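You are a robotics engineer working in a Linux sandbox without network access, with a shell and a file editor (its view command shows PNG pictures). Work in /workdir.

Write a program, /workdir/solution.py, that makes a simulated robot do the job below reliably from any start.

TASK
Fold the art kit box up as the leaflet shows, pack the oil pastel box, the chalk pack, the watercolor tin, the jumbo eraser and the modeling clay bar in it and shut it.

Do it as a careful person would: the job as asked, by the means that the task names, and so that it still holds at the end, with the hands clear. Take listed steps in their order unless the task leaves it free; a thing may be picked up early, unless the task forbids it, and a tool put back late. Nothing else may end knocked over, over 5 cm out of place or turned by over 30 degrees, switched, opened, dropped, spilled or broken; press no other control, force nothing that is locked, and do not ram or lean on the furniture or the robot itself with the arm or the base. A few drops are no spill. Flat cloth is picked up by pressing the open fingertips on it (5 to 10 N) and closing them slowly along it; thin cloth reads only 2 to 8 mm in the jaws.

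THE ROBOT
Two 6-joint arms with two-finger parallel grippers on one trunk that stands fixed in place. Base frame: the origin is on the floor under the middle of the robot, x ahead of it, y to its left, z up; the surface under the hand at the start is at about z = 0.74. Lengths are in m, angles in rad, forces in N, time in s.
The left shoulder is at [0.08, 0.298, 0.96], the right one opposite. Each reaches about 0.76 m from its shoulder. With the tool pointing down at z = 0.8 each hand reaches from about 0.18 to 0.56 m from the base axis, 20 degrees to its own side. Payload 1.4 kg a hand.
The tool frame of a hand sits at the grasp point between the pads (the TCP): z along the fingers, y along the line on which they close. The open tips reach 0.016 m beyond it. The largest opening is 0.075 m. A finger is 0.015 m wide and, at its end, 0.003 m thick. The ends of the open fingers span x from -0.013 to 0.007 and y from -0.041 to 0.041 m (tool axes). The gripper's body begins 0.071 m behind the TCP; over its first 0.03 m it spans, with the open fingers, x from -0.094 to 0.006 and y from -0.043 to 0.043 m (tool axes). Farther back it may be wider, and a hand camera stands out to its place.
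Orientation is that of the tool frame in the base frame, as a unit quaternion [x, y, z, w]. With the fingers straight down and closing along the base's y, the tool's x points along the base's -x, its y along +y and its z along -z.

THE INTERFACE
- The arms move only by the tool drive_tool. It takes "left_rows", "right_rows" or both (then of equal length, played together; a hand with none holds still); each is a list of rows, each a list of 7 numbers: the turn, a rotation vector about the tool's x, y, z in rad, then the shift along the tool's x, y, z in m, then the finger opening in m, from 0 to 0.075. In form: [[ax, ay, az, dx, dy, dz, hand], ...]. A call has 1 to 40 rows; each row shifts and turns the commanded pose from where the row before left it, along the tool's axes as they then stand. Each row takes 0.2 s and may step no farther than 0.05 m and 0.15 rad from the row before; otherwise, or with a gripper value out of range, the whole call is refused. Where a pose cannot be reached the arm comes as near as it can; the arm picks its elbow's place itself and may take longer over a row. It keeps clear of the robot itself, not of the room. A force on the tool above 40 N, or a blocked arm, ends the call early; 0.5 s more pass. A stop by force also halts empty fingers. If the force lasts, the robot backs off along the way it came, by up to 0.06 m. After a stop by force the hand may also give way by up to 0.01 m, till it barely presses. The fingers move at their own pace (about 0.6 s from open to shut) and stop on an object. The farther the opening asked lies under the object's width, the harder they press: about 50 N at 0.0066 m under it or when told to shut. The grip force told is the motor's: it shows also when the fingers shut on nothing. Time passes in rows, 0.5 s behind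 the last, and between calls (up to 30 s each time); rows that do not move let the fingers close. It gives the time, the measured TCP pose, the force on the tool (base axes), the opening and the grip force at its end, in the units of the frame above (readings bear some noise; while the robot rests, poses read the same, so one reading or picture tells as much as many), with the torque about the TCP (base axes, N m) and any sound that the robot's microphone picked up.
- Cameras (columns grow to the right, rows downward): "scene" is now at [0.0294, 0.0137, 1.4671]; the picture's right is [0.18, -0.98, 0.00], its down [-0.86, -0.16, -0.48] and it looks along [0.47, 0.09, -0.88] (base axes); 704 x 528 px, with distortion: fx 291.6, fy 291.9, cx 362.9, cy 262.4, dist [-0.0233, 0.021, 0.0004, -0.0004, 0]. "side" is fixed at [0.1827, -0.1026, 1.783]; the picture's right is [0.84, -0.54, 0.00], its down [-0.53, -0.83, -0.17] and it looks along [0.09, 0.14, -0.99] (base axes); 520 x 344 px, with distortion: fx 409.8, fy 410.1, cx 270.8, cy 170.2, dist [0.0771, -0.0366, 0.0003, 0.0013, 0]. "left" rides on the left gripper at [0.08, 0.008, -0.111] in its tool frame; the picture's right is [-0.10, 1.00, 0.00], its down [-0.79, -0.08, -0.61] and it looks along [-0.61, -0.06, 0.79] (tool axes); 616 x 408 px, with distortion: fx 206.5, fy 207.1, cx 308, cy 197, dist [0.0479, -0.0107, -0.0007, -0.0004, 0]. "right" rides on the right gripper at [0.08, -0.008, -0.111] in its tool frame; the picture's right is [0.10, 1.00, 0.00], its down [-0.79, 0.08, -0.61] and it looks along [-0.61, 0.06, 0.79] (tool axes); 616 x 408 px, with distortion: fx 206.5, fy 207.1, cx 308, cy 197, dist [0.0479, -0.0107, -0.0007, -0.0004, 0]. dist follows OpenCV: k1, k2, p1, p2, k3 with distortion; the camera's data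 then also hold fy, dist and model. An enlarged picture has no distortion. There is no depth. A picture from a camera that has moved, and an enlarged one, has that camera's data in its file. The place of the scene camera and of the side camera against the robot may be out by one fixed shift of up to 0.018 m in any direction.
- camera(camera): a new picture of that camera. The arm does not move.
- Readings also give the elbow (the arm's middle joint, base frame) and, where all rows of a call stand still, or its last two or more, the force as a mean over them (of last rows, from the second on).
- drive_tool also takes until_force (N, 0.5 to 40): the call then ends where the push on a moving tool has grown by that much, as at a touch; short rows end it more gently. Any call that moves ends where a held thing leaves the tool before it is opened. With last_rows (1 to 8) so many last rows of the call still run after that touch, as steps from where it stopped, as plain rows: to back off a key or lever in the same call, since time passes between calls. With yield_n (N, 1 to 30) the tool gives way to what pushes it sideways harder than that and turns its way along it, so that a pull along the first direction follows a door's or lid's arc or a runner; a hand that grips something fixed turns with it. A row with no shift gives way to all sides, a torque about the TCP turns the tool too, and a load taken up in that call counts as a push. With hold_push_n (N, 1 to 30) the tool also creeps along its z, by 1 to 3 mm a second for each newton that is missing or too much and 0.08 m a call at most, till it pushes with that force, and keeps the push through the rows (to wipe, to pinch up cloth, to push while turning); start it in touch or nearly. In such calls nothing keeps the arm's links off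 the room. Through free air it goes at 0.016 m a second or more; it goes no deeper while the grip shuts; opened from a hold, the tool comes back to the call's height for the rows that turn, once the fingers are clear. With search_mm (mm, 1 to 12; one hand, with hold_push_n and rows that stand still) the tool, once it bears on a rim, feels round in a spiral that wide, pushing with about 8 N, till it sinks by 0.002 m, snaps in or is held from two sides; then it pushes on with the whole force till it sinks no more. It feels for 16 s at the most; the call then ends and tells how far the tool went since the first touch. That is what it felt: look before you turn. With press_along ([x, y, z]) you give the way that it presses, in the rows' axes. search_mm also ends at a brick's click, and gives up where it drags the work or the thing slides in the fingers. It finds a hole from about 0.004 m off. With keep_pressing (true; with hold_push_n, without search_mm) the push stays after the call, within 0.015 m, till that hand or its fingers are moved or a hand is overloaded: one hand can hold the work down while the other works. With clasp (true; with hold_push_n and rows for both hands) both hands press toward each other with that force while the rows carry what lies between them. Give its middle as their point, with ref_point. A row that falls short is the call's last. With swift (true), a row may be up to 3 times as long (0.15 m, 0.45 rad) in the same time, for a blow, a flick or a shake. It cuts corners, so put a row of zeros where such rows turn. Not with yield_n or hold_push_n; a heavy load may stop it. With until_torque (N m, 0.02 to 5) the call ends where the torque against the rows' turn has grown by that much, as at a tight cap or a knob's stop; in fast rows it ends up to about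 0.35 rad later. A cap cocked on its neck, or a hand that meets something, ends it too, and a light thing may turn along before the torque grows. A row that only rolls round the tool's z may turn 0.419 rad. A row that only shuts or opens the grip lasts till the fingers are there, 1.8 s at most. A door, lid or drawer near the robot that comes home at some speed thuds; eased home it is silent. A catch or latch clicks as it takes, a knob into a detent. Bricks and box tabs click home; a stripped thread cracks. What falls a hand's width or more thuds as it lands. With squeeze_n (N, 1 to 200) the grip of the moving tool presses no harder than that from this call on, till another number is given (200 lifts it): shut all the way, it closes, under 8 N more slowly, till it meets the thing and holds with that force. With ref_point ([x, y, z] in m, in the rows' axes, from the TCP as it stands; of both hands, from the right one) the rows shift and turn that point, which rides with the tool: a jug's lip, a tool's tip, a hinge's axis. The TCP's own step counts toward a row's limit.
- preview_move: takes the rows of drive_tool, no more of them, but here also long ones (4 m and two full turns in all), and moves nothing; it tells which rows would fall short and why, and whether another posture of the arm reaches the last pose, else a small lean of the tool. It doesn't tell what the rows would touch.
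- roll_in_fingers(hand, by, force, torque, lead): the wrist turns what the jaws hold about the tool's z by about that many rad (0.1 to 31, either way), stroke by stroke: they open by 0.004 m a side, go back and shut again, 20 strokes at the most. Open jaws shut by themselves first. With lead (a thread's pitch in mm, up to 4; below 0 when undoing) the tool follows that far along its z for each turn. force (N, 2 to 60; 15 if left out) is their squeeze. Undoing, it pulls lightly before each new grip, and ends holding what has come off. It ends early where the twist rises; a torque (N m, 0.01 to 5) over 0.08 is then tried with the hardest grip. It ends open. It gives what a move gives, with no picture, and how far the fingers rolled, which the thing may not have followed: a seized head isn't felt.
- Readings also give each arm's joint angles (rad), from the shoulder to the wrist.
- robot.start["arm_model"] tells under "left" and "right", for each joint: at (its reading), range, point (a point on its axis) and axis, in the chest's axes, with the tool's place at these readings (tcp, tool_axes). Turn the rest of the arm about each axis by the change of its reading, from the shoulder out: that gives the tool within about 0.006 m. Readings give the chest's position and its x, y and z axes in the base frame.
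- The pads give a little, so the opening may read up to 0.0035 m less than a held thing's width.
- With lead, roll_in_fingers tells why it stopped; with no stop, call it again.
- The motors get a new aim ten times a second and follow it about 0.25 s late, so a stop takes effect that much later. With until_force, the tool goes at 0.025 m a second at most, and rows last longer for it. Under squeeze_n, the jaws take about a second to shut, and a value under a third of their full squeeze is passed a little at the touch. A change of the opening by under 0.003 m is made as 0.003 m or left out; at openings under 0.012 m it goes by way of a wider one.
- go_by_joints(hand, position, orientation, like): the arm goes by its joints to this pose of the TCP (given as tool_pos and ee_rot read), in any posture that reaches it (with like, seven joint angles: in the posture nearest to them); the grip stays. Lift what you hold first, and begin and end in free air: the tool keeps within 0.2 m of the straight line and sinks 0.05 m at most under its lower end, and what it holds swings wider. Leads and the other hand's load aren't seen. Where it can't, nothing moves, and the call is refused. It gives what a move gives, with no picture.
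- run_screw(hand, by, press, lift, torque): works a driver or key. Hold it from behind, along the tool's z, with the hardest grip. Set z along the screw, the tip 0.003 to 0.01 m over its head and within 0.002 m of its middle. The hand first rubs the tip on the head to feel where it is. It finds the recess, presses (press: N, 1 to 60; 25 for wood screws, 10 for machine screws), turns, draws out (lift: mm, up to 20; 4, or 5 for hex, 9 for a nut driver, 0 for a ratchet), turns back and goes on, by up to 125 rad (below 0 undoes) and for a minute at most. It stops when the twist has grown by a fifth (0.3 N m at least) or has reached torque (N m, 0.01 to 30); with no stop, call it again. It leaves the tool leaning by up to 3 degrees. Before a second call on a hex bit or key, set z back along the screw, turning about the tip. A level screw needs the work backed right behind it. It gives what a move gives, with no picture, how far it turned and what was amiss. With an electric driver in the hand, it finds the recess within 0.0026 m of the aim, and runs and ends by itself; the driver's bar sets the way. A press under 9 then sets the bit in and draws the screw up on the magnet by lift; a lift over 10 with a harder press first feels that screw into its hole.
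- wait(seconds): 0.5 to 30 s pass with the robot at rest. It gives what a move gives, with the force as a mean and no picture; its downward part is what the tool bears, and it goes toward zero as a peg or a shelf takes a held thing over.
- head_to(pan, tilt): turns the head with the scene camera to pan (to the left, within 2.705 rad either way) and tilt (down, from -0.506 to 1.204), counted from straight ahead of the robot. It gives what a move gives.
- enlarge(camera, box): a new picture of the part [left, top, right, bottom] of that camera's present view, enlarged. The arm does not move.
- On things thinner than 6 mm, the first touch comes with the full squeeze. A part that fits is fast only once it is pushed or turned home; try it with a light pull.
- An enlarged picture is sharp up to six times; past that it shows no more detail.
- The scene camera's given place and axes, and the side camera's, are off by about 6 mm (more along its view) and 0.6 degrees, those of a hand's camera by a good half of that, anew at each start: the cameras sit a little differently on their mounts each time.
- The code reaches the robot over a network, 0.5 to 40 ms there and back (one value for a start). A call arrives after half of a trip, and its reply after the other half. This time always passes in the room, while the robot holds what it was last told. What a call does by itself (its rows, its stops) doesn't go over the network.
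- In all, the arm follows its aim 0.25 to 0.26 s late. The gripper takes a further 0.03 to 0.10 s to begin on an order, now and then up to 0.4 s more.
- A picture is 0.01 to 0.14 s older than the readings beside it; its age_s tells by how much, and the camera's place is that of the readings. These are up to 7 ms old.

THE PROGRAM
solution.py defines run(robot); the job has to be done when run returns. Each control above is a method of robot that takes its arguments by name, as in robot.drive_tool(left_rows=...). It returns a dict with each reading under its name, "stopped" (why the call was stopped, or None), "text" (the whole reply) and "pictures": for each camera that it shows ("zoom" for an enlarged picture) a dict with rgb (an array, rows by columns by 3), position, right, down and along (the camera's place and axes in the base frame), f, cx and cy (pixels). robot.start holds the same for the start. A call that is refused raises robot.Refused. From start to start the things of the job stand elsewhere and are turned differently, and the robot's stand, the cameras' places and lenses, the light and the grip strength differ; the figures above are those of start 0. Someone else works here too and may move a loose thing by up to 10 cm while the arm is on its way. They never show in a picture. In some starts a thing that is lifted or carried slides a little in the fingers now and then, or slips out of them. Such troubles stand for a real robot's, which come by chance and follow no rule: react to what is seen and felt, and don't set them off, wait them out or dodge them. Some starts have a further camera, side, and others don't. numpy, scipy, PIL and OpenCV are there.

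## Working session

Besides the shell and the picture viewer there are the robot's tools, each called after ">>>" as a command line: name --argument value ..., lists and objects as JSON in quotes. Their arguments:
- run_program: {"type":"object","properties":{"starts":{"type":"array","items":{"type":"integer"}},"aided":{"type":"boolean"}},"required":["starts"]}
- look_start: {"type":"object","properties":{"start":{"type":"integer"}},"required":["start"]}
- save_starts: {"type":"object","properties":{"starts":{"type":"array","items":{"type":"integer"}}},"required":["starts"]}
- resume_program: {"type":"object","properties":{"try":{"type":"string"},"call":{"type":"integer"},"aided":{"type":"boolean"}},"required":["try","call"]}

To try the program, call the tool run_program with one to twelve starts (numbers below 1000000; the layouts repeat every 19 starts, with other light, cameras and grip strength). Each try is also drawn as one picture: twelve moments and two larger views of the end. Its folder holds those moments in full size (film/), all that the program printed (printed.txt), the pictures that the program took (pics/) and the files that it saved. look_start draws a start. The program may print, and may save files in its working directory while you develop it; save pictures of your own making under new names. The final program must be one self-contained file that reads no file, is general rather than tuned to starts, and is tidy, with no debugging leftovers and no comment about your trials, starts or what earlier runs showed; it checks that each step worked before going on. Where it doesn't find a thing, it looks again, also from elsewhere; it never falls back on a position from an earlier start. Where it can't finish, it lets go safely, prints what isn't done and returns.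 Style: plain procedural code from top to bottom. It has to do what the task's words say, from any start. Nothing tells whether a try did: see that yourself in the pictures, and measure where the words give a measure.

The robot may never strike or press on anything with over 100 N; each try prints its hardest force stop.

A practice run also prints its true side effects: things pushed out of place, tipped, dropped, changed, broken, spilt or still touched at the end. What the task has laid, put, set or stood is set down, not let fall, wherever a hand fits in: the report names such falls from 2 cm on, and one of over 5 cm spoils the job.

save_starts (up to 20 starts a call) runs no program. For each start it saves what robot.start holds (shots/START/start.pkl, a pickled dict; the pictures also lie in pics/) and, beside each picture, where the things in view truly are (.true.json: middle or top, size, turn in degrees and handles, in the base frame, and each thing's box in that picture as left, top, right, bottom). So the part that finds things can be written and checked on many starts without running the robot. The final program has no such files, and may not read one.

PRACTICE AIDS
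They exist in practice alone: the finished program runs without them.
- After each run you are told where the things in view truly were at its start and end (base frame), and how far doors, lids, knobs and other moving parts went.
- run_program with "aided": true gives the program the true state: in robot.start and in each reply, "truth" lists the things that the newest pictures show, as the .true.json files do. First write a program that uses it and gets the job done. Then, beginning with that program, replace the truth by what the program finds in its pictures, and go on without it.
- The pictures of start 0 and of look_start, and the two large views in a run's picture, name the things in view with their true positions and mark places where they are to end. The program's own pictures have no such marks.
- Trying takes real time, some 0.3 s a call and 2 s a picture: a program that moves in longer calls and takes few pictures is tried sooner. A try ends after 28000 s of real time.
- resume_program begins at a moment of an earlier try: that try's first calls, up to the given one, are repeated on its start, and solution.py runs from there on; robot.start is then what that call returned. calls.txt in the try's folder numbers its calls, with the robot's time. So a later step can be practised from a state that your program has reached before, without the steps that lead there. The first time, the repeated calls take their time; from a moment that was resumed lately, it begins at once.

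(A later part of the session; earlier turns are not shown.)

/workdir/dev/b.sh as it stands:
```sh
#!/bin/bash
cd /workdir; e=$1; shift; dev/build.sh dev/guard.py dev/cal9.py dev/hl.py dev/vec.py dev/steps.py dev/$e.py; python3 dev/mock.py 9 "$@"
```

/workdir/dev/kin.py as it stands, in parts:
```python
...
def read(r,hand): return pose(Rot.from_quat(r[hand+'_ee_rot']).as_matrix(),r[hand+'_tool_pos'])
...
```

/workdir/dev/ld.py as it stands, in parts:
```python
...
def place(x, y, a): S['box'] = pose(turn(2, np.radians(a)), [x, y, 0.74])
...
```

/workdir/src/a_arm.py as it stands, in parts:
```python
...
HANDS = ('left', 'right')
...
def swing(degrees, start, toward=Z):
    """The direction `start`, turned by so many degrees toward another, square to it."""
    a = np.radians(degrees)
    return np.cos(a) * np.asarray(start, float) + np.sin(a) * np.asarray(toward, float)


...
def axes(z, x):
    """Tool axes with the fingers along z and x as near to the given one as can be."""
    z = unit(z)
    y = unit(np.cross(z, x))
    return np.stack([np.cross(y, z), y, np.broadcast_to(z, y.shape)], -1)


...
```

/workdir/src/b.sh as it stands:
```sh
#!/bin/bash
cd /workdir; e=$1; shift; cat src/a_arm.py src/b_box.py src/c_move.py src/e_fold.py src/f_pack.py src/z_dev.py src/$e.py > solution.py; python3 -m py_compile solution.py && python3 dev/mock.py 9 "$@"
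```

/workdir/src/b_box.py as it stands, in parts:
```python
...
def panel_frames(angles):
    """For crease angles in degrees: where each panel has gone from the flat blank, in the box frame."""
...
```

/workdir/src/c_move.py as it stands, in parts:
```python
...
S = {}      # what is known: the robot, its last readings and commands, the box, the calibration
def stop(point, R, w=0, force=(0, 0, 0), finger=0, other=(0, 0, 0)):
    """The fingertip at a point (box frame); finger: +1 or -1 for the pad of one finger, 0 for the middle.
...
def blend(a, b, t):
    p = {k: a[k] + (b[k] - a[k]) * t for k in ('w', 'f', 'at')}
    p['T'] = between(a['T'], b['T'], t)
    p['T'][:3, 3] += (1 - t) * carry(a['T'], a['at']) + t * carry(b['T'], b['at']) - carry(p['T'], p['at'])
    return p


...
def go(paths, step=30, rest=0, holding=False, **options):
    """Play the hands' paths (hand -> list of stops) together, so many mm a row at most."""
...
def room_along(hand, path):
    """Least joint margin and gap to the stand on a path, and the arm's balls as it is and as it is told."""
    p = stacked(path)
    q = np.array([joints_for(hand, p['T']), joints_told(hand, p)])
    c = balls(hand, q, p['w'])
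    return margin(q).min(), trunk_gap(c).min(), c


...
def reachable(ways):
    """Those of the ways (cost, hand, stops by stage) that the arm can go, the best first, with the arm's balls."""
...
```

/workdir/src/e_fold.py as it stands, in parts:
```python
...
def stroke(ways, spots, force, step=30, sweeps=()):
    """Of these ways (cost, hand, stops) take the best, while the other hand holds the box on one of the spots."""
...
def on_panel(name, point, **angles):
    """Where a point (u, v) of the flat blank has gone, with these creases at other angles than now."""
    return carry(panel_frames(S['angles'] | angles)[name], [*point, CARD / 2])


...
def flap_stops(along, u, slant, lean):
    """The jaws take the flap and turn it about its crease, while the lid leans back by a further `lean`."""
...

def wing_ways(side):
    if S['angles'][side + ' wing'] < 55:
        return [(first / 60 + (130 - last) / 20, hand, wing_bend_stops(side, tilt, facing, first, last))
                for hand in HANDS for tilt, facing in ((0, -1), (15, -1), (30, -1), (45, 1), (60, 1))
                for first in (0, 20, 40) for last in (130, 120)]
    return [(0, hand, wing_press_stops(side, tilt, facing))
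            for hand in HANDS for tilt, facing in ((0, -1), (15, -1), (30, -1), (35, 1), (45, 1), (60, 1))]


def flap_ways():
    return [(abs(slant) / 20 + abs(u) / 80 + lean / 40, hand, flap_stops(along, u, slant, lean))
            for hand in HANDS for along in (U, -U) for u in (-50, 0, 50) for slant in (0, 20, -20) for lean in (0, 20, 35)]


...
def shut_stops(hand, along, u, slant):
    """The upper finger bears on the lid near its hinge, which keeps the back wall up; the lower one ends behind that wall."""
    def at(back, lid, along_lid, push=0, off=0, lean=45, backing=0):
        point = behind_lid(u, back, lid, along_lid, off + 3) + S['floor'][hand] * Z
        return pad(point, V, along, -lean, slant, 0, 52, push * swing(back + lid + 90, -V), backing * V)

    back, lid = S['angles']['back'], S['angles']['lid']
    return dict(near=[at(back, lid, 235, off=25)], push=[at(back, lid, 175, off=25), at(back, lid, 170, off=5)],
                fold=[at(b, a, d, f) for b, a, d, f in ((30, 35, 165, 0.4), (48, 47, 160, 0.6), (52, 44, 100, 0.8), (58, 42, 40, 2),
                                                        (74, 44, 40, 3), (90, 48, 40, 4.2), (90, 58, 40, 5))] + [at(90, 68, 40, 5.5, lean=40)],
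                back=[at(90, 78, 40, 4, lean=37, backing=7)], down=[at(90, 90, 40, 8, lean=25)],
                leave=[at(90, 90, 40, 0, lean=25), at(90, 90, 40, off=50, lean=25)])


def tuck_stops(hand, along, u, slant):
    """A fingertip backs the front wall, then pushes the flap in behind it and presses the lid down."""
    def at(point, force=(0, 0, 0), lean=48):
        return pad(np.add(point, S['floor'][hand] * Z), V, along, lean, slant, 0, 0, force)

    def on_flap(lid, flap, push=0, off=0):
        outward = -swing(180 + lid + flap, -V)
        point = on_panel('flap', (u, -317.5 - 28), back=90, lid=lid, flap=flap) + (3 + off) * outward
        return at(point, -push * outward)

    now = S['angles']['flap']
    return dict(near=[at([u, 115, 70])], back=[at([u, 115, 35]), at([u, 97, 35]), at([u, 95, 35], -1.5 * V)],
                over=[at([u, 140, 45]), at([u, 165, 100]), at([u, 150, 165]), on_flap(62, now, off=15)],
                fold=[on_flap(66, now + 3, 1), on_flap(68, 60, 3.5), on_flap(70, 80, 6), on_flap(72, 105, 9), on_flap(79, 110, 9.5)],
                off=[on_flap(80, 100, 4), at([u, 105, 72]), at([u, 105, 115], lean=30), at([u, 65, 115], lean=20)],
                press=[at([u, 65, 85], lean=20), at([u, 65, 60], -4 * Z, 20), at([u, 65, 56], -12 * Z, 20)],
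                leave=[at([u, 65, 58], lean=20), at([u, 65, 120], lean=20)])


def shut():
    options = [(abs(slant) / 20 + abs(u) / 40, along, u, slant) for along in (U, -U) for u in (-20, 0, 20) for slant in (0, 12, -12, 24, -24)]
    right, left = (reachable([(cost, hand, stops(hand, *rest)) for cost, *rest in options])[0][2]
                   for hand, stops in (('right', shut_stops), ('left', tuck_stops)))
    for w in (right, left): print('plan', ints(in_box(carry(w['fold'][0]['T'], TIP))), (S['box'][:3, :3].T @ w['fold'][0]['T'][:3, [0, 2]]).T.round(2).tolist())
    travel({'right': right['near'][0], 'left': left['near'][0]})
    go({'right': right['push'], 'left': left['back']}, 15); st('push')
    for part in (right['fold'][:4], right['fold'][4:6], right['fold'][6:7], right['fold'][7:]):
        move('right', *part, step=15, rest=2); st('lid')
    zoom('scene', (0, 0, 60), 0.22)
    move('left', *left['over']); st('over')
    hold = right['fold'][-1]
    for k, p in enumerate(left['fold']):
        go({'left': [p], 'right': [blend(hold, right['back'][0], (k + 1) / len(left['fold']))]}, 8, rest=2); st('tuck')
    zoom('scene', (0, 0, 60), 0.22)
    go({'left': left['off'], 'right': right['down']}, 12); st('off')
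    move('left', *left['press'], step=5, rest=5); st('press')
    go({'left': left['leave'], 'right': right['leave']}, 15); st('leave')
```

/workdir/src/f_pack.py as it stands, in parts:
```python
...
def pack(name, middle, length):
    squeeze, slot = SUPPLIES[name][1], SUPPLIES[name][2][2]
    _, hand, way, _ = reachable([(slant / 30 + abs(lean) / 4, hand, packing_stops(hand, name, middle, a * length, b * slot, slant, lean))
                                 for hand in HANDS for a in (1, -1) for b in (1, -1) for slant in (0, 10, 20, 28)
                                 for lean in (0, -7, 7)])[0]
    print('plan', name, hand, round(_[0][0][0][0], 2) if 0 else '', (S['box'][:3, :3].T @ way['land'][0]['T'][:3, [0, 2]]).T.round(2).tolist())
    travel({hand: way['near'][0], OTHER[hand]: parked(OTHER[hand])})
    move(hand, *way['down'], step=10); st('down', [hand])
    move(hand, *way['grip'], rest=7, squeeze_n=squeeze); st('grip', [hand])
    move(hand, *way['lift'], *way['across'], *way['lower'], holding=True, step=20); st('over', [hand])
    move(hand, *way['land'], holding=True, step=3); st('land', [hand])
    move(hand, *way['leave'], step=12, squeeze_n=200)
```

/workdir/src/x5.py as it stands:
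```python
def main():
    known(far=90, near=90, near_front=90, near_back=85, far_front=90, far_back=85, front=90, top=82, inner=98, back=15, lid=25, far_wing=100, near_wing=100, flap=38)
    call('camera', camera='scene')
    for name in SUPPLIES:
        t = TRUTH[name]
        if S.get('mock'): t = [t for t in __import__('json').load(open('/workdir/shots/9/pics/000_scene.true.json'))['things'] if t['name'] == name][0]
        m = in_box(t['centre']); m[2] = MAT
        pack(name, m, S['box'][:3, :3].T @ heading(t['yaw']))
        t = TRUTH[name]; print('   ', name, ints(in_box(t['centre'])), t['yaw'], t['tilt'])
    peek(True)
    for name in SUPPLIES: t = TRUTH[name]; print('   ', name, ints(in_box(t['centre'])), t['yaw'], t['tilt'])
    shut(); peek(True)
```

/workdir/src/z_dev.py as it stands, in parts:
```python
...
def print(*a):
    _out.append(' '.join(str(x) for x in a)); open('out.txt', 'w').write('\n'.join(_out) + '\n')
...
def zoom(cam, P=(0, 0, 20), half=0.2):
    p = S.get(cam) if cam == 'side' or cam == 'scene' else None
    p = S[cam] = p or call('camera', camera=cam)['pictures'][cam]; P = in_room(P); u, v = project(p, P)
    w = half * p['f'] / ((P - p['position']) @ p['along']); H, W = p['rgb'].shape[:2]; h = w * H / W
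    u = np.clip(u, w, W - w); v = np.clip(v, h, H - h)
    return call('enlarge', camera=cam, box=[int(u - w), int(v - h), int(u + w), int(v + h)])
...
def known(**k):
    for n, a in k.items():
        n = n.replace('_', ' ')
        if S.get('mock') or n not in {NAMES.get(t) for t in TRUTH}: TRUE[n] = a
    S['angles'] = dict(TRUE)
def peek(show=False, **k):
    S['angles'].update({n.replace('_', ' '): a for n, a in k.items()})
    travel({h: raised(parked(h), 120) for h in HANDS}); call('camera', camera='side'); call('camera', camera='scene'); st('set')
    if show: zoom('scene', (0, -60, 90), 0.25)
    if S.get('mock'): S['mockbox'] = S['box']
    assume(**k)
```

```bash
cd /workdir; cat src/z_dev.py; cat dev/o.sh dev/ld.py dev/mock.py dev/zooms.sh dev/at.py
```

```text
# ================================================================ DEV ONLY
import pickle, time
np.set_printoptions(precision=3, suppress=True, linewidth=200)
LOG = []; _out = []
def print(*a):
    _out.append(' '.join(str(x) for x in a)); open('out.txt', 'w').write('\n'.join(_out) + '\n')
NAMES = {'left side': 'far', 'right side': 'near', 'left front ear': 'far front', 'right front ear': 'near front', 'left back ear': 'far back',
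         'right back ear': 'near back', 'front wall': 'front', 'wall top': 'top', 'inner wall': 'inner', 'back wall': 'back', 'lid': 'lid',
         'left lid wing': 'far wing', 'right lid wing': 'near wing', 'lid flap': 'flap'}
TRUTH = {}; TRUE = {n: 0 for n in NAMES.values()}
def note(name, r, kw):
    for t in r.get('truth') or []:
        n = t['name'].replace('art kit box ', ''); TRUTH[n] = t
        if n in NAMES and not S.get('mock'): TRUE[NAMES[n]] = t['now']
    LOG.append(dict(name=name, kw=kw, told={h: T.copy() for h, T in S.get('told', {}).items()}, r={k: v for k, v in r.items() if k != 'pictures'}))
    odd = [l for l in r.get('text', '').split('\n') if any(w in l for w in ('sound', 'click', 'thud', 'heard', 'out of reach', 'left the tool'))]
    if odd and name != 'start': print('   !', len(LOG) - 1, [l[:150] for l in odd])
_call = call
def call(name, **kw):
    r = _call(name, **kw); note(name, r, kw); return r
def true_box():
    if 'mockbox' in S: return S['mockbox']
    t = TRUTH['art kit box']; a = [np.radians(t['yaw'] - 180)]
    T = {t['name'].replace('art kit box ', ''): t for t in LOG[-1]['r'].get('truth') or []}
    if 'right side' in T: a.append(np.arctan2(-T['right side']['axis'][0], T['right side']['axis'][1]))
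    if 'front wall' in T: a.append(np.arctan2(T['front wall']['axis'][1], T['front wall']['axis'][0]))
    return pose(turn(2, np.angle(np.exp(1j * np.array(a)).sum())), [*t['centre'][:2], 0.74])
def true_look(cam='side'):
    call('camera', camera=cam); S['box'] = true_box(); S['angles'] = dict(TRUE)
def felt(h):
    q = joints_for(h, read_pose(h)); tau = STIFFNESS * (joints_for(h, S['told'][h]) - q - LAG * S['slip'][h])
    pts, ax, T = chain(h, q); J = np.cross(ax, carry(T, S['aim'][h]['at']) - pts); W = 1 / (STIFFNESS * LAG)
    return S['box'][:3, :3].T @ np.linalg.lstsq(J * W[:, None], tau * W, rcond=None)[0]
def ints(a): return '[' + ' '.join(f'{x:.0f}' for x in a) + ']'
def st(tag, hands=HANDS):
    r = S['reading']; s = f"{len(LOG)-1} {tag}"
    for h in hands:
        d = S['aim'][h]; c = in_box(carry(d['T'], d['at']))
        if np.abs(c[:2]).max() < 380 and c[2] < 180 or len(hands) == 1:
            s += f" |{h[0]} {ints(fingertip(h))} e{ints(fingertip(h) - c)} F{ints(felt(h))} w{r[h + '_gripper_width'] * 1000:.0f}"
    T = {t['name'].replace('art kit box ', ''): t for t in LOG[-1]['r'].get('truth') or []}; b = T.get('art kit box')
    if b and hands: s += f" |box {ints(in_box(b['centre']))} {b['yaw'] - 180:.0f} {b['tilt']}"
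    seen = S.setdefault('seen', {}); ch = {n: a for n, a in TRUE.items() if abs(a - seen.get(n, 0)) > 0.9}; seen.update(ch)
    print(s, ' '.join(f"{n.replace(' ', '_')}={a:.0f}" for n, a in ch.items()))
def bp():
    P = true_box(); return f"box {P[0,3]:.3f} {P[1,3]:.3f} {np.degrees(np.arctan2(P[1,0], P[0,0])):.0f} " + ' '.join(f"{n.replace(' ', '_')}={a:.0f}" for n, a in TRUE.items() if abs(a) > 0.9)
def resync(h):
    start_from_reading(h); C = S['told'][h]
    call('go_by_joints', hand=h, position=C[:3, 3].tolist(), orientation=Rotation.from_matrix(C[:3, :3]).as_quat().tolist(), like=np.insert(joints_for(h, C), 2, 0).tolist())
def dev_begin(robot):
    S.update(robot=robot, reading=robot.start, told={}, aim={}, slip={}); note('start', robot.start, {})
    S['offset'] = {'right': np.radians([0.84, -1.54, 0.95, -2.16, 1.28, 0.8]), 'left': np.radians([-0.6, -1.26, 0.94, -1.12, -0.98, 0.21])}
    S['sag'] = {'right': np.radians([0, 0.11, 0.13, 0.47, 0, 0]), 'left': np.radians([0, 0.09, 0.08, 0.59, 0, 0])}
    S['floor'] = {'left': 0, 'right': -3.5}
    for h in HANDS: start_from_reading(h)
    if robot.start['time'] > 1:
        for h in HANDS: resync(h)
    else: call('head_to', pan=-0.2, tilt=1.15)
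    true_look()
def project(p, P):
    d = np.asarray(P, float) - p['position']; z = d @ p['along']; x = d @ p['right'] / z; y = d @ p['down'] / z
    return np.stack([p['cx'] + p['f'] * x, p['cy'] + p.get('fy', p['f']) * y], -1)
def zoom(cam, P=(0, 0, 20), half=0.2):
    p = S.get(cam) if cam == 'side' or cam == 'scene' else None
    p = S[cam] = p or call('camera', camera=cam)['pictures'][cam]; P = in_room(P); u, v = project(p, P)
    w = half * p['f'] / ((P - p['position']) @ p['along']); H, W = p['rgb'].shape[:2]; h = w * H / W
    u = np.clip(u, w, W - w); v = np.clip(v, h, H - h)
    return call('enlarge', camera=cam, box=[int(u - w), int(v - h), int(u + w), int(v + h)])
def run(robot):
    if type(robot).__name__ == 'Mock': MOCK(robot)
    dev_begin(robot)
    try: main()
    except Trouble as e: print('TROUBLE', len(LOG) - 1, e)
    print(bp()); pickle.dump(LOG, open('log.pkl', 'wb'))
def MOCK(robot):
    S['mock'] = True
def assume(**k):
    if S.get('mock'): TRUE.update({n.replace('_', ' '): a for n, a in k.items()})
    S['angles'] = dict(TRUE); S['box'] = true_box()
def known(**k):
    for n, a in k.items():
        n = n.replace('_', ' ')
        if S.get('mock') or n not in {NAMES.get(t) for t in TRUTH}: TRUE[n] = a
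    S['angles'] = dict(TRUE)
def peek(show=False, **k):
    S['angles'].update({n.replace('_', ' '): a for n, a in k.items()})
    travel({h: raised(parked(h), 120) for h in HANDS}); call('camera', camera='side'); call('camera', camera='scene'); st('set')
    if show: zoom('scene', (0, -60, 90), 0.25)
    if S.get('mock'): S['mockbox'] = S['box']
    assume(**k)
#!/bin/bash
cd /workdir; d=$(ls -dt runs/*|head -1); echo $d; cut -c1-${1:-230} $d/out.txt
# load the src files with a start-9 calibration, for offline planning
import sys, numpy as np
exec(''.join(open(f'/workdir/src/{n}.py').read() for n in ('a_arm', 'b_box', 'c_move', 'e_fold', 'f_pack')))
np.set_printoptions(precision=2, suppress=True, linewidth=200)
def ints(a): return '[' + ' '.join(f'{x:.0f}' for x in a) + ']'
S['offset'] = {h: np.zeros(6) for h in HANDS}
S['sag'] = {h: np.radians([0, 0.1, 0.1, 0.5, 0, 0]) for h in HANDS}
S['floor'] = {'left': 0, 'right': 0}
def place(x, y, a): S['box'] = pose(turn(2, np.radians(a)), [x, y, 0.74])
DONE = {'far': 90, 'near': 90, 'far front': 90, 'near front': 90, 'far back': 83, 'near back': 83, 'front': 90, 'top': 82, 'inner': 98}
S['angles'] = {n: 0 for n in PANELS} | DONE
"""dry run: perfect tracking, reports joint-limit trouble"""
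import sys, pickle, runpy, os, json, glob; sys.path.insert(0,'/workdir/dev')
from kin import *
exec(open('/workdir/dev/guard.py').read())
class Refused(Exception): pass
class Mock:
    Refused=Refused
    def __init__(s,start):
        s.start=start; s.r={k:v for k,v in start.items() if k!='pictures'}; s.T={h:read(start,h) for h in SIGN}; s.n=0; s.t=0
    def reply(s,**k):
        s.n+=1; r=dict(s.r); r['time']=round(s.t,1); r['text']=''; r['stopped']=None; r['pictures']={}
        for h in SIGN:
            r[h+'_tool_pos']=list(s.T[h][:3,3]); r[h+'_ee_rot']=list(Rot.from_matrix(s.T[h][:3,:3]).as_quat()); q=ik(h,s.T[h])
            if q is not None: r[h+'_joint angles']=list(np.insert(q,2,0))
        r.update(k)
        if hasattr(s,'G'): s.G(r)
        return r
    def drive_tool(s,left_rows=None,right_rows=None,**k):
        bad={}
        for i in range(len(left_rows or right_rows)):
            for h,rows in (('left',left_rows),('right',right_rows)):
                if not rows: continue
                a=rows[i]; s.T[h]=s.T[h]@pose(Rot.from_rotvec(a[:3]).as_matrix(),a[3:6]); s.r[h+'_gripper_width']=a[6]
                if margin(h,s.T[h])<0.005: bad[h+' LIMIT']=(ik(h,s.T[h]),s.T[h][:3,3])
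                elif body_gap(h,s.T[h],a[6])<0.006: bad[h+' BODY']=min(bad.get(h+' BODY',1),round(body_gap(h,s.T[h],a[6]),3))
            if all(ik(h,s.T[h]) is not None for h in SIGN):
                g=arm_gap(s.T['left'],s.r['left_gripper_width'],s.T['right'],s.r['right_gripper_width'])
                if g<0.008: bad['ARMS']=min(bad.get('ARMS',1),round(g,3))
        if bad: sys.stdout.write(f'call {s.n+1} {bad}\n')
        s.t+=0.2*len(left_rows or right_rows)+0.5
        return s.reply()
    def go_by_joints(s,hand,position,orientation,**k):
        s.T[hand]=pose(Rot.from_quat(orientation).as_matrix(),position); return s.reply()
    def camera(s,camera): return s.reply(pictures={camera:s.start['pictures'][camera]})
    def enlarge(s,camera,box): return s.reply(pictures={'zoom':s.start['pictures'][camera]})
    def preview_move(s,**k): return {'text':''}
    def head_to(s,**k): return s.reply()
    def wait(s,**k): return s.reply()
if __name__=='__main__':
    st=pickle.load(open(f'/workdir/shots/{sys.argv[1]}/start.pkl','rb'))
    st['truth']=[t for f in glob.glob(f'/workdir/shots/*/pics/*.true.json')+glob.glob(f'/workdir/shots/{sys.argv[1]}/pics/*.true.json') for t in json.load(open(f))['things']]
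    if len(sys.argv)>3:
        log=pickle.load(open(sys.argv[2]+'/log.pkl','rb')); st.update([e for e in log[:int(sys.argv[3])+1] if 'left_tool_pos' in e['r']][-1]['r'])
    os.makedirs('/tmp/mock',exist_ok=True); os.chdir('/tmp/mock'); m=Mock(st)
    runpy.run_path('/workdir/solution.py')['run'](m); print('mock ok',m.n,'calls',round(m.t),'s'); os.system('grep -E \'plan|TROUBLE\' out.txt | head -20')
#!/bin/bash
cd /workdir; d=$(ls -dt runs/*|head -1); python3 - <<EOT
import sys, glob; sys.path.insert(0,'dev'); from viz import *
z=sorted(glob.glob('$d/pics/*_zoom.png'))[-${1:-4}:]; montage(z,'/tmp/m.png',cols=${2:-2},w=${3:-620}); print(z)
EOT
"""call number in calls.txt for a log index"""
import sys, pickle
d=sys.argv[1]; L=pickle.load(open(d+'/log.pkl','rb')); C=[l.split() for l in open(d+'/calls.txt') if l[0].isdigit() or l.strip()[0].isdigit()]
C=[c for c in C if c[-1]!='preview_move']; off=len(C)-len(L)
for i in sys.argv[2:]: print('log',i,L[int(i)]['name'],L[int(i)]['r'].get('time'),'-> call',C[int(i)+off])
```

```bash
cd /workdir; python3 - <<'E'
s=open('src/f_pack.py').read()
s=s.replace("reachable([(slant / 30 + abs(lean) / 4, hand,","reachable([(slant / 30 + abs(lean) / 4 + 2 * (hand == 'right'), hand,")
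s=s.replace("round(_[0][0][0][0], 2) if 0 else '', ","")
open('src/f_pack.py','w').write(s)
E
src/b.sh x5 runs/079_start9 46
```

```text
plan chalk pack left [[-0.88, 0.0, -0.47], [0.47, 0.0, -0.88]]
plan watercolor tin left [[-0.94, 0.0, -0.34], [0.34, 0.0, -0.94]]
plan modeling clay bar left [[-0.88, 0.0, -0.47], [0.47, 0.0, -0.88]]
plan oil pastel box left [[-0.0, 1.0, 0.0], [0.0, 0.0, -1.0]]
plan jumbo eraser left [[-1.0, 0.0, 0.0], [0.0, 0.0, -1.0]]
plan [20 -230 154] [[-1.0, 0.0, 0.0], [0.0, 0.71, -0.71]]
plan [0 94 120] [[-0.91, 0.0, -0.41], [0.27, -0.74, -0.61]]
call 17 {'left BODY': np.float64(-0.001)}
call 18 {'left BODY': np.float64(-0.002)}
call 19 {'left BODY': np.float64(-0.002)}
call 20 {'left BODY': np.float64(-0.006)}
mock ok 60 calls 152 s
```

>>> resume_program --try "runs/079_start9" --call 559 --aided true

```text
start 9: the program ran to its end; ended at 1083 s after 107 calls; force stops 0; side effects: none; picture: runs/080_start9/film.png
truly, at the start (base frame, m): art kit box middle [0.394, -0.123, 0.741], turned 172.0 degrees; oil pastel box middle [0.494, 0.243, 0.754], turned -76.0 degrees; art kit box inside top [0.394, -0.125, 0.743], turned 172.0 degrees; chalk pack middle [0.416, 0.239, 0.755], turned -80.0 degrees; watercolor tin middle [0.347, 0.213, 0.753], turned -76.0 degrees; jumbo eraser middle [0.281, 0.212, 0.754], turned -80.0 degrees; modeling clay bar middle [0.227, 0.188, 0.755], turned -76.0 degrees; art kit box right side middle [0.257, -0.105, 0.741], turned to 0.0 degrees (shut 90.0, open 0.0); art kit box right front ear middle [0.273, 0.012, 0.741], turned to -0.0 degrees (shut 90.0, open 0.0); art kit box front wall middle [0.41, -0.006, 0.741], turned to -0.0 degrees (shut 90.0, open 0.0); art kit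 box wall top middle [0.414, 0.024, 0.741], turned to -0.0 degrees (shut 90.0, open 0.0); supplies mat middle [0.366, 0.223, 0.742], turned -78.0 degrees; art kit box right back ear middle [0.242, -0.221, 0.741], turned to 0.0 degrees (shut 90.0, open 0.0); art kit box inner wall middle [0.418, 0.053, 0.741], turned to -0.0 degrees (shut 90.0, open 0.0); art kit box back wall middle [0.378, -0.24, 0.741], turned to -0.0 degrees (shut 90.0, open 0.0); art kit box left front ear middle [0.546, -0.025, 0.741], turned to -0.0 degrees (shut 90.0, open 0.0)
truly, at the end (base frame, m): art kit box middle [0.397, -0.102, 0.741], turned 151.0 degrees; oil pastel box middle [0.326, -0.096, 0.752], turned 61.0 degrees; art kit box inside top [0.396, -0.104, 0.743], turned 151.0 degrees; chalk pack middle [0.422, -0.132, 0.753], turned -29.0 degrees; watercolor tin middle [0.447, -0.083, 0.751], turned -29.0 degrees; jumbo eraser middle [0.37, -0.035, 0.752], turned -29.0 degrees; modeling clay bar middle [0.387, -0.166, 0.753], turned -30.0 degrees; art kit box lid flap middle [0.355, -0.178, 0.972], turned to -3.7 degrees (shut 90.0, open 0.0); art kit box lid middle [0.345, -0.197, 0.866], turned to 53.9 degrees (shut 90.0, open 0.0); art kit box left lid wing middle [0.445, -0.229, 0.865], turned to 99.2 degrees (shut 90.0, open 0.0); art kit box right lid wing middle [0.264, -0.128, 0.865], turned to 98.9 degrees (shut 90.0, open 0.0); supplies mat middle [0.366, 0.223, 0.742], turned -78.0 degrees; art kit box back wall middle [0.344, -0.198, 0.761], turned to 48.4 degrees (shut 90.0, open 0.0); art kit box right back ear middle [0.281, -0.141, 0.768], turned to 86.5 degrees (shut 90.0, open 0.0)
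truly, parts that move: art kit box right side turns from 90 (shut) to 0 (open) degrees: 0 at the start, 0 to 88.8 on the way, 88.8 at the end; art kit box right front ear turns from 90 (shut) to 0 (open) degrees: -0 at the start, -0 to 89.6 on the way, 89.6 at the end; art kit box front wall turns from 90 (shut) to 0 (open) degrees: -0 at the start, -0 to 89.5 on the way, 89.5 at the end; art kit box wall top turns from 90 (shut) to 0 (open) degrees: -0 at the start, -0 to 83.8 on the way, 83.8 at the end; art kit box right back ear turns from 90 (shut) to 0 (open) degrees: 0 at the start, 0 to 90.2 on the way, 86.5 at the end; art kit box inner wall turns from 90 (shut) to 0 (open) degrees: -0 at the start, -0 to 97.1 on the way, 95.4 at the end; art kit box back wall turns from 90 (shut) to 0 (open) degrees: -0 at the start, -0 to 90.5 on the way, 48.4 at the end; art kit box left front ear turns from 90 (shut) to 0 (open) degrees: -0 at the start, -0 to 89.8 on the way, 89.6 at the end
```

```bash
cd /workdir; dev/o.sh 260; dev/zooms.sh 4
```

```text
runs/080_start9
plan chalk pack left [[-0.88, 0.0, -0.47], [0.47, 0.0, -0.88]]
6 down |l [-153 300 9] e[-1 -2 -1] F[-0 0 2] w66 |box [0 -0 1] -30 0 far=90 near=90 far_front=90 near_front=90 far_back=82 near_back=83 front=90 top=82 inner=97 back=15 lid=25 far_wing=100 near_wing=100 flap=38
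7 grip |l [-153 300 9] e[-1 -2 -1] F[-1 0 2] w44 |box [0 -0 1] -30 0 
8 over |l [35 -16 11] e[-3 -1 -5] F[-0 0 1] w44 |box [0 -0 1] -30 0 far=89
9 land |l [38 -17 10] e[0 -2 4] F[1 -0 -4] w44 |box [1 -0 1] -30 0 
    chalk pack [37 -14 13] -30.0 0
plan watercolor tin left [[-0.94, 0.0, -0.34], [0.34, 0.0, -0.94]]
12 down |l [-201 246 8] e[-2 1 -2] F[-0 -0 1] w62 |box [1 -0 1] -30 0 near=89
13 grip |l [-202 245 6] e[-2 0 -4] F[-1 0 3] w40 |box [1 -0 1] -30 0 
14 over |l [35 38 13] e[-1 -0 -3] F[-0 0 1] w40 |box [1 -0 1] -30 0 
15 land |l [34 37 5] e[-2 -1 -1] F[-1 0 -0] w40 |box [1 -0 1] -30 0 
    watercolor tin [36 40 11] -30.0 0
plan modeling clay bar left [[-0.88, 0.0, -0.47], [0.47, 0.0, -0.88]]
18 down |l [-294 163 12] e[-3 -1 0] F[0 -0 0] w50 |box [1 -0 1] -30 0 
19 grip |l [-293 163 11] e[-3 -1 -1] F[-0 1 3] w30 |box [1 -0 1] -30 0 
20 over |l [19 -64 15] e[-3 -2 -1] F[1 -0 -1] w29 |box [1 -0 1] -30 0 
21 land |l [21 -65 10] e[-1 -3 4] F[0 0 -3] w28 |box [1 -0 1] -30 0 
    modeling clay bar [24 -61 13] -31.0 0
plan oil pastel box left [[-0.0, 1.0, 0.0], [0.0, 0.0, -1.0]]
24 down |l [-88 344 10] e[-1 -1 0] F[-0 0 0] w72 |box [1 -0 1] -30 0 
25 grip |l [-89 344 8] e[-2 -1 -2] F[-1 0 2] w50 |box [1 -0 1] -30 0 
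26 over |l [-63 -32 16] e[-5 -4 0] F[0 1 0] w50 |box [1 -0 1] -30 0 
27 land |l [-62 -33 12] e[-4 -5 6] F[1 1 -4] w50 |box [1 -0 1] -30 0 
    oil pastel box [-64 -30 12] 60.0 0
plan jumbo eraser left [[-1.0, 0.0, 0.0], [0.0, 0.0, -1.0]]
30 down |l [-258 210 10] e[-2 -2 0] F[0 0 -0] w48 |box [1 -0 1] -30 0 
31 grip |l [-258 211 9] e[-2 -1 -1] F[0 -0 2] w24 |box [1 -0 1] -30 0 
32 over |l [-58 41 16] e[-2 -4 0] F[0 1 1] w24 |box [1 -0 1] -30 0 
33 land |l [-58 41 7] e[-2 -4 1] F[0 1 -1] w24 |box [1 -0 1] -30 0 
    jumbo eraser [-56 44 12] -30.0 0
37 set |box [1 -0 1] -30 0 
    chalk pack [36 -14 13] -30.0 0
    watercolor tin [34 41 11] -30.0 0
    modeling clay bar [22 -61 13] -31.0 0
    oil pastel box [-65 -29 12] 60.0 0
    jumbo eraser [-57 45 12] -30.0 0
plan [20 -230 154] [[-1.0, 0.0, 0.0], [0.0, 0.71, -0.71]]
plan [0 94 120] [[-0.91, 0.0, -0.41], [0.27, -0.74, -0.61]]
41 push |l [-4 90 34] e[-4 -5 -1] F[-0 -0 1] w0 |r [20 -279 115] e[-0 0 -0] F[-0 -0 1] w51 |box [-0 -1 1] -30 0 
42 lid |l [-5 90 35] e[-5 -5 0] F[-0 -0 1] w0 |r [20 -113 83] e[-0 4 0] F[-0 -2 1] w51 |box [0 -2 1] -30 0 far_back=87 near_back=87 back=59 lid=43
43 lid |l [-5 90 35] e[-5 -5 0] F[-0 -0 1] w0 |r [20 -64 79] e[0 0 -3] F[-0 1 -2] w51 |box [0 -2 1] -30 0 far_back=90 near_back=90 back=90 lid=49
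44 lid |l [-5 90 35] e[-5 -5 0] F[0 -0 1] w0 |r [20 -60 73] e[-0 -0 -3] F[0 2 -3] w52 |box [0 -2 1] -30 0 lid=60 flap=36
45 lid |l [-5 90 35] e[-5 -5 0] F[0 -0 1] w0 |r [20 -58 67] e[0 -1 -3] F[-0 1 -3] w52 |box [0 -2 1] -30 0 lid=71
47 over |l [-1 91 146] e[-1 -0 -2] F[0 -0 0] w0 |r [20 -57 67] e[0 -1 -3] F[0 1 -3] w52 |box [0 -2 1] -30 0 
48 tuck |l [-4 95 115] e[-4 1 -5] F[-0 -0 0] w0 |r [20 -56 66] e[-0 -1 -3] F[0 2 -2] w51 |box [1 -1 1] -30 0 lid=73
49 tuck |l [-9 90 94] e[-9 -3 -11] F[-0 -1 -1] w0 |r [20 -54 65] e[-0 1 -3] F[0 2 -2] w51 |box [-1 1 1] -30 0 lid=75
50 tuck |l [-9 78 84] e[-9 -9 -7] F[0 -3 -0] w0 |r [19 -50 63] e[-1 4 -3] F[1 1 0] w52 |box [0 1 1] -30 0 back=88 lid=82
51 tuck |l [-9 71 82] e[-9 -6 1] F[2 -9 -1] w0 |r [20 -51 62] e[0 3 -4] F[0 3 0] w52 |box [0 0 1] -29 0 lid=84
52 tuck |l [-10 71 70] e[-10 -5 10] F[3 -10 1] w0 |r [21 -53 60] e[1 1 -3] F[0 6 -1] w52 |box [0 -2 1] -29 0 lid=88
54 off |l [-0 64 116] e[-0 -1 1] F[-0 0 0] w0 |r [23 -51 57] e[3 1 1] F[-0 1 -8] w52 |box [0 -2 1] -29 0 lid=89 flap=27
55 press |l [-8 65 58] e[-8 0 2] F[0 -0 -12] w0 |r [23 -51 55] e[3 0 -1] F[-0 -0 -7] w52 |box [0 -2 1] -29 0 top=84 inner=95 lid=92 flap=-29
56 leave |l [-2 65 120] e[-2 0 0] F[-0 -0 1] w0 |r [20 -50 106] e[0 2 1] F[0 -1 1] w51 |box [0 -2 1] -29 0 back=86 lid=74 far_wing=99 flap=-4
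59 set |box [0 -2 1] -29 0 far_back=86 near_back=86 back=48 lid=54 near_wing=99
box 0.397 -0.102 -29 far=89 near=89 far_front=90 near_front=90 far_back=86 near_back=86 front=90 top=84 inner=95 back=48 lid=54 far_wing=99 near_wing=99 flap=-4
['runs/080_start9/pics/698_zoom.png', 'runs/080_start9/pics/711_zoom.png', 'runs/080_start9/pics/724_zoom.png', 'runs/080_start9/pics/735_zoom.png']
```

View /tmp/m.png

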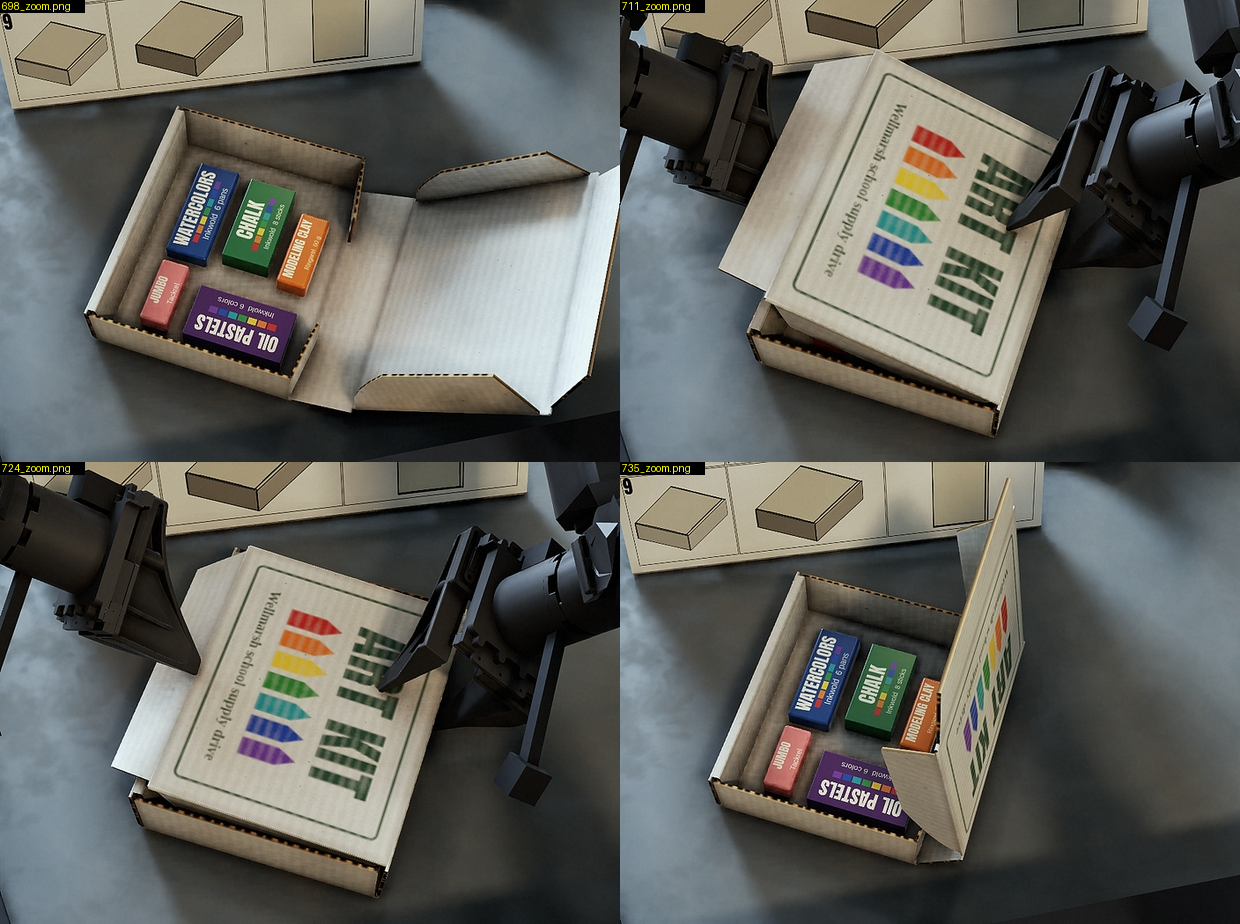

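```bash
cd /workdir; cat > /tmp/s1.py <<'E'
exec(open('/workdir/dev/ld.py').read())
def flap_stops2(along, u, slant, lean, last, first=0):
    def at(flap, w, back=0, tool=None):
        give = lean * min(max(flap-first,0) / 80, 1) / 2
        angles = dict(back=S['angles']['back'] - give, lid=S['angles']['lid'] - give, flap=flap)
        frame = panel_frames(S['angles'] | angles | dict(flap=max(flap,first)))['flap']
        R = axes(swing(slant, frame[:3, 1], -along), swing(slant, along, frame[:3, 1]))
        return stop(on_panel('flap', (u, -342), **angles) - back * R[:, 2], R, w)
    return dict(near=[at(0, 60, 50)], push=[at(0, 60), at(0, 60)],
                fold=[at(0, 0)] * 1 + [at(a, 0) for a in np.linspace(first, last, 7)[1:]],
                leave=[at(80, 0), at(65, 0), at(65, 40), at(65, 40, 50)])
S['angles'].update(back=42, lid=27)
for P in [(0.39,-0.10,-30),(0.39,-0.10,-35),(0.41,-0.12,-30),(0.42,-0.10,-20),(0.42,-0.10,-10),(0.42,-0.05,-25),(0.37,-0.12,-40)]:
    place(*P)
    for last in (130,115,100):
        res=[]
        for hand in HANDS:
          for a in (1,-1):
            for u in (-60,0,60):
              for slant in (-45,-30,-15,0,15,30,45):
                for lean in (0,20,35,50):
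                  for first in (0,30):
                    st=flap_stops2(a*U,u,slant,lean,last,first)
                    room,gap,c=room_along(hand,[p for s in st.values() for p in s])
                    if room>0.05 and gap>0.01: res.append((lean+first+abs(slant)/2,hand,a,u,slant,lean,first,round(room,2),round(gap,3)))
        res.sort(); print(P,last,len(res),[tuple(map(lambda x: float(x) if isinstance(x,np.floating) else x,r[1:])) for r in res[:2]])
E
time python3 /tmp/s1.py
```

```text
(0.39, -0.1, -30) 130 7 [('right', -1, 0, 0, 50, 0, 0.17, 0.051), ('right', -1, 60, 0, 50, 0, 0.13, 0.1)]
(0.39, -0.1, -30) 115 21 [('right', -1, -60, 15, 35, 0, 0.08, 0.03), ('right', -1, 0, 15, 35, 0, 0.11, 0.05)]
(0.39, -0.1, -30) 100 36 [('right', -1, -60, 0, 35, 0, 0.12, 0.03), ('right', -1, 0, 0, 35, 0, 0.16, 0.081)]
(0.39, -0.1, -35) 130 6 [('right', -1, 0, 0, 50, 0, 0.17, 0.037), ('right', -1, 60, 0, 50, 0, 0.11, 0.086)]
(0.39, -0.1, -35) 115 18 [('right', -1, 0, 15, 35, 0, 0.06, 0.046), ('right', -1, 60, 15, 35, 0, 0.08, 0.079)]
(0.39, -0.1, -35) 100 33 [('right', -1, -60, 0, 35, 0, 0.08, 0.016), ('right', -1, 0, 0, 35, 0, 0.14, 0.061)]
(0.41, -0.12, -30) 130 13 [('right', -1, -60, 0, 50, 0, 0.14, 0.023), ('right', -1, 0, 0, 50, 0, 0.16, 0.07)]
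(0.41, -0.12, -30) 115 26 [('right', -1, -60, 15, 35, 0, 0.12, 0.04), ('right', -1, 0, 15, 35, 0, 0.15, 0.062)]
(0.41, -0.12, -30) 100 41 [('right', -1, -60, 0, 35, 0, 0.14, 0.049), ('right', -1, 0, 0, 35, 0, 0.16, 0.1)]
(0.42, -0.1, -20) 130 18 [('right', -1, -60, 0, 50, 0, 0.13, 0.044), ('right', -1, 0, 0, 50, 0, 0.11, 0.098)]
(0.42, -0.1, -20) 115 34 [('right', -1, -60, 15, 35, 0, 0.22, 0.045), ('right', -1, 0, 15, 35, 0, 0.25, 0.082)]
(0.42, -0.1, -20) 100 47 [('right', -1, -60, 0, 35, 0, 0.13, 0.097), ('right', -1, -60, 30, 20, 0, 0.14, 0.062)]
(0.42, -0.1, -10) 130 31 [('right', -1, -60, 15, 35, 0, 0.15, 0.037), ('right', -1, 0, 15, 35, 0, 0.16, 0.092)]
(0.42, -0.1, -10) 115 44 [('right', -1, -60, 0, 35, 0, 0.05, 0.091), ('right', -1, -60, 30, 20, 0, 0.19, 0.043)]
(0.42, -0.1, -10) 100 58 [('right', -1, 0, 45, 0, 0, 0.11, 0.089), ('right', -1, 60, 45, 0, 0, 0.12, 0.12)]
(0.42, -0.05, -25) 130 14 [('right', -1, -60, 0, 50, 0, 0.09, 0.037), ('right', -1, 0, 15, 50, 0, 0.21, 0.046)]
(0.42, -0.05, -25) 115 25 [('left', -1, -60, 30, 0, 30, 0.09, 0.048), ('right', -1, -60, 0, 50, 0, 0.23, 0.052)]
(0.42, -0.05, -25) 100 46 [('right', -1, -60, 0, 35, 0, 0.09, 0.077), ('right', -1, 0, 0, 35, 0, 0.06, 0.114)]
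(0.37, -0.12, -40) 130 5 [('right', -1, 60, 0, 50, 0, 0.17, 0.041), ('right', -1, 60, 15, 50, 0, 0.35, 0.018)]
(0.37, -0.12, -40) 115 14 [('right', -1, 0, 15, 35, 0, 0.08, 0.023), ('right', -1, 60, 15, 35, 0, 0.11, 0.058)]
(0.37, -0.12, -40) 100 23 [('right', -1, 0, 0, 35, 0, 0.11, 0.024), ('right', -1, 60, 0, 35, 0, 0.16, 0.068)]
real	2m31.529s
user	2m31.600s
sys	0m0.048s
```

```bash
cd /workdir; python3 dev/at.py runs/080_start9 37; python3 - <<'E'
s=open('src/e_fold.py').read()
a=s.index('def flap_stops'); b=s.index('def wing_ways')
s=s[:a]+'''def flap_stops(along, u, slant, low):
    """The jaws take the flap and turn it about its crease, while the lid leans back to `low` degrees."""
    back, lid, now = (S['angles'][name] for name in ('back', 'lid', 'flap'))

    def at(flap, w, away=0):
        give = max(back + lid - low, 0) * np.clip((flap - now) / 55, 0, 1) / 2
        angles = dict(back=back - give, lid=lid - give, flap=flap)
        frame = panel_frames(S['angles'] | angles)['flap']
        R = axes(swing(slant, frame[:3, 1], -along), swing(slant, along, frame[:3, 1]))
        return stop(on_panel('flap', (u, -339), **angles) - away * R[:, 2], R, w)

    return dict(near=[at(now, 60, 50)], push=[at(now, 60), at(now, 60)],
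                fold=[at(now, 0)] * 4 + [at(a, 0) for a in np.linspace(now, 118, 7)[1:]] + [at(118, 0)] * 12,
                leave=[at(85, 0), at(58, 0), at(58, 50), at(58, 50), at(58, 50, 50)])


'''+s[b:]
s=s.replace('''    return [(abs(slant) / 20 + abs(u) / 80 + lean / 40, hand, flap_stops(along, u, slant, lean))
            for hand in HANDS for along in (U, -U) for u in (-50, 0, 50) for slant in (0, 20, -20) for lean in (0, 20, 35)]''','''    return [(abs(slant) / 20 + abs(u) / 50 - low / 40, hand, flap_stops(along, u, slant, low))
            for hand in HANDS for along in (U, -U) for u in (-40, 0, 40) for slant in (0, 15, -15) for low in (50, 35, 20)]''')
s=s.replace('''(74, 44, 40, 3), (90, 48, 40, 4.2), (90, 58, 40, 5))] + [at(90, 68, 40, 5.5, lean=40)],
                back=[at(90, 78, 40, 4, lean=37, backing=7)], down=''','''(74, 44, 40, 3), (90, 48, 40, 4.2), (90, 58, 40, 5))],
                back=[at(90, 58, 40, 3, backing=2), at(90, 58, 40, 3, backing=4), at(90, 60, 40, 4, backing=7),
                      at(90, 69, 40, 6.5, lean=41, backing=7), at(90, 80, 40, 7.5, lean=36, backing=7)], down=''')
s=s.replace('''over=[at([u, 140, 45]), at([u, 165, 100]), at([u, 150, 165]), on_flap(62, now, off=15)],
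                fold=[on_flap(66, now + 3, 1), on_flap(68, 60, 3.5), on_flap(70, 80, 6), on_flap(72, 105, 9), on_flap(79, 110, 9.5)],''','''over=[at([u, 140, 45]), at([u, 155, 100]), at([u, 130, 160]), on_flap(60, now, off=12)],
                fold=[on_flap(60, now + 10, 2), on_flap(60, 85, 5.5), on_flap(61, 106, 9), on_flap(70, 108, 9), on_flap(80, 108, 9)],''')
s=s.replace('''    for part in (right['fold'][:4], right['fold'][4:6], right['fold'][6:7], right['fold'][7:]):''','''    for part in (right['fold'][:4], right['fold'][4:]):''')
s=s.replace('''    hold = right['fold'][-1]
    for k, p in enumerate(left['fold']):
        go({'left': [p], 'right': [blend(hold, right['back'][0], (k + 1) / len(left['fold']))]}, 8, rest=2); st('tuck')
    zoom('scene', (0, 0, 60), 0.22)
''','''    for p, q in zip(left['fold'], right['back']):
        go({'left': [p], 'right': [q]}, 8, rest=2); st('tuck')
        zoom('scene', (0, 30, 70), 0.17)
''')
open('src/e_fold.py','w').write(s)
open('src/x6.py','w').write('''def main():
    known(far=90, near=90, near_front=90, near_back=85, far_front=90, far_back=85, front=90, top=82, inner=98, back=15, lid=25, far_wing=100, near_wing=100, flap=38)
    stroke(flap_ways(), [(-10, 10, 3, 0), (-15, 30, 3, 0), (38, -15, 24, 0.2), (-60, -28, 21, 0.2)], -12 * Z, 20)
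    peek(True, flap=57)
    shut(); peek(True)
''')
E
src/b.sh x6 runs/080_start9 37
```

```text
log 37 camera None -> call ['627', '1039.4', 's', 'camera']
plan -0.02 right [0 -290 196] [[-1.0, -0.0, 0.0], [-0.0, 0.21, -0.98]] [-15.  30.   3.] [[-0.76, 0.64, -0.14], [0.12, -0.07, -0.99]] 0.043
plan [20 -230 154] [[-1.0, 0.0, 0.0], [0.0, 0.71, -0.71]]
plan [-20 82 127] [[-0.98, -0.0, -0.21], [0.14, -0.74, -0.65]]
mock ok 37 calls 65 s
```

```bash
cd /workdir; sed -i 's/\[(-10, 10, 3, 0), (-15, 30, 3, 0), (38, -15, 24, 0.2), (-60, -28, 21, 0.2)\], -12/[(30, -15, 24, 0.2), (-60, -28, 21, 0.2)], -9/' src/x6.py; src/b.sh x6 runs/080_start9 37
```

```text
plan 0.02 right [0 -290 196] [[-1.0, -0.0, 0.0], [-0.0, 0.21, -0.98]] [-60. -28.  21.] [[0.1, 0.92, -0.38], [-0.2, -0.35, -0.91]] 0.032
plan [20 -230 154] [[-1.0, 0.0, 0.0], [0.0, 0.71, -0.71]]
plan [-20 82 127] [[-0.98, -0.0, -0.21], [0.14, -0.74, -0.65]]
mock ok 37 calls 69 s
```

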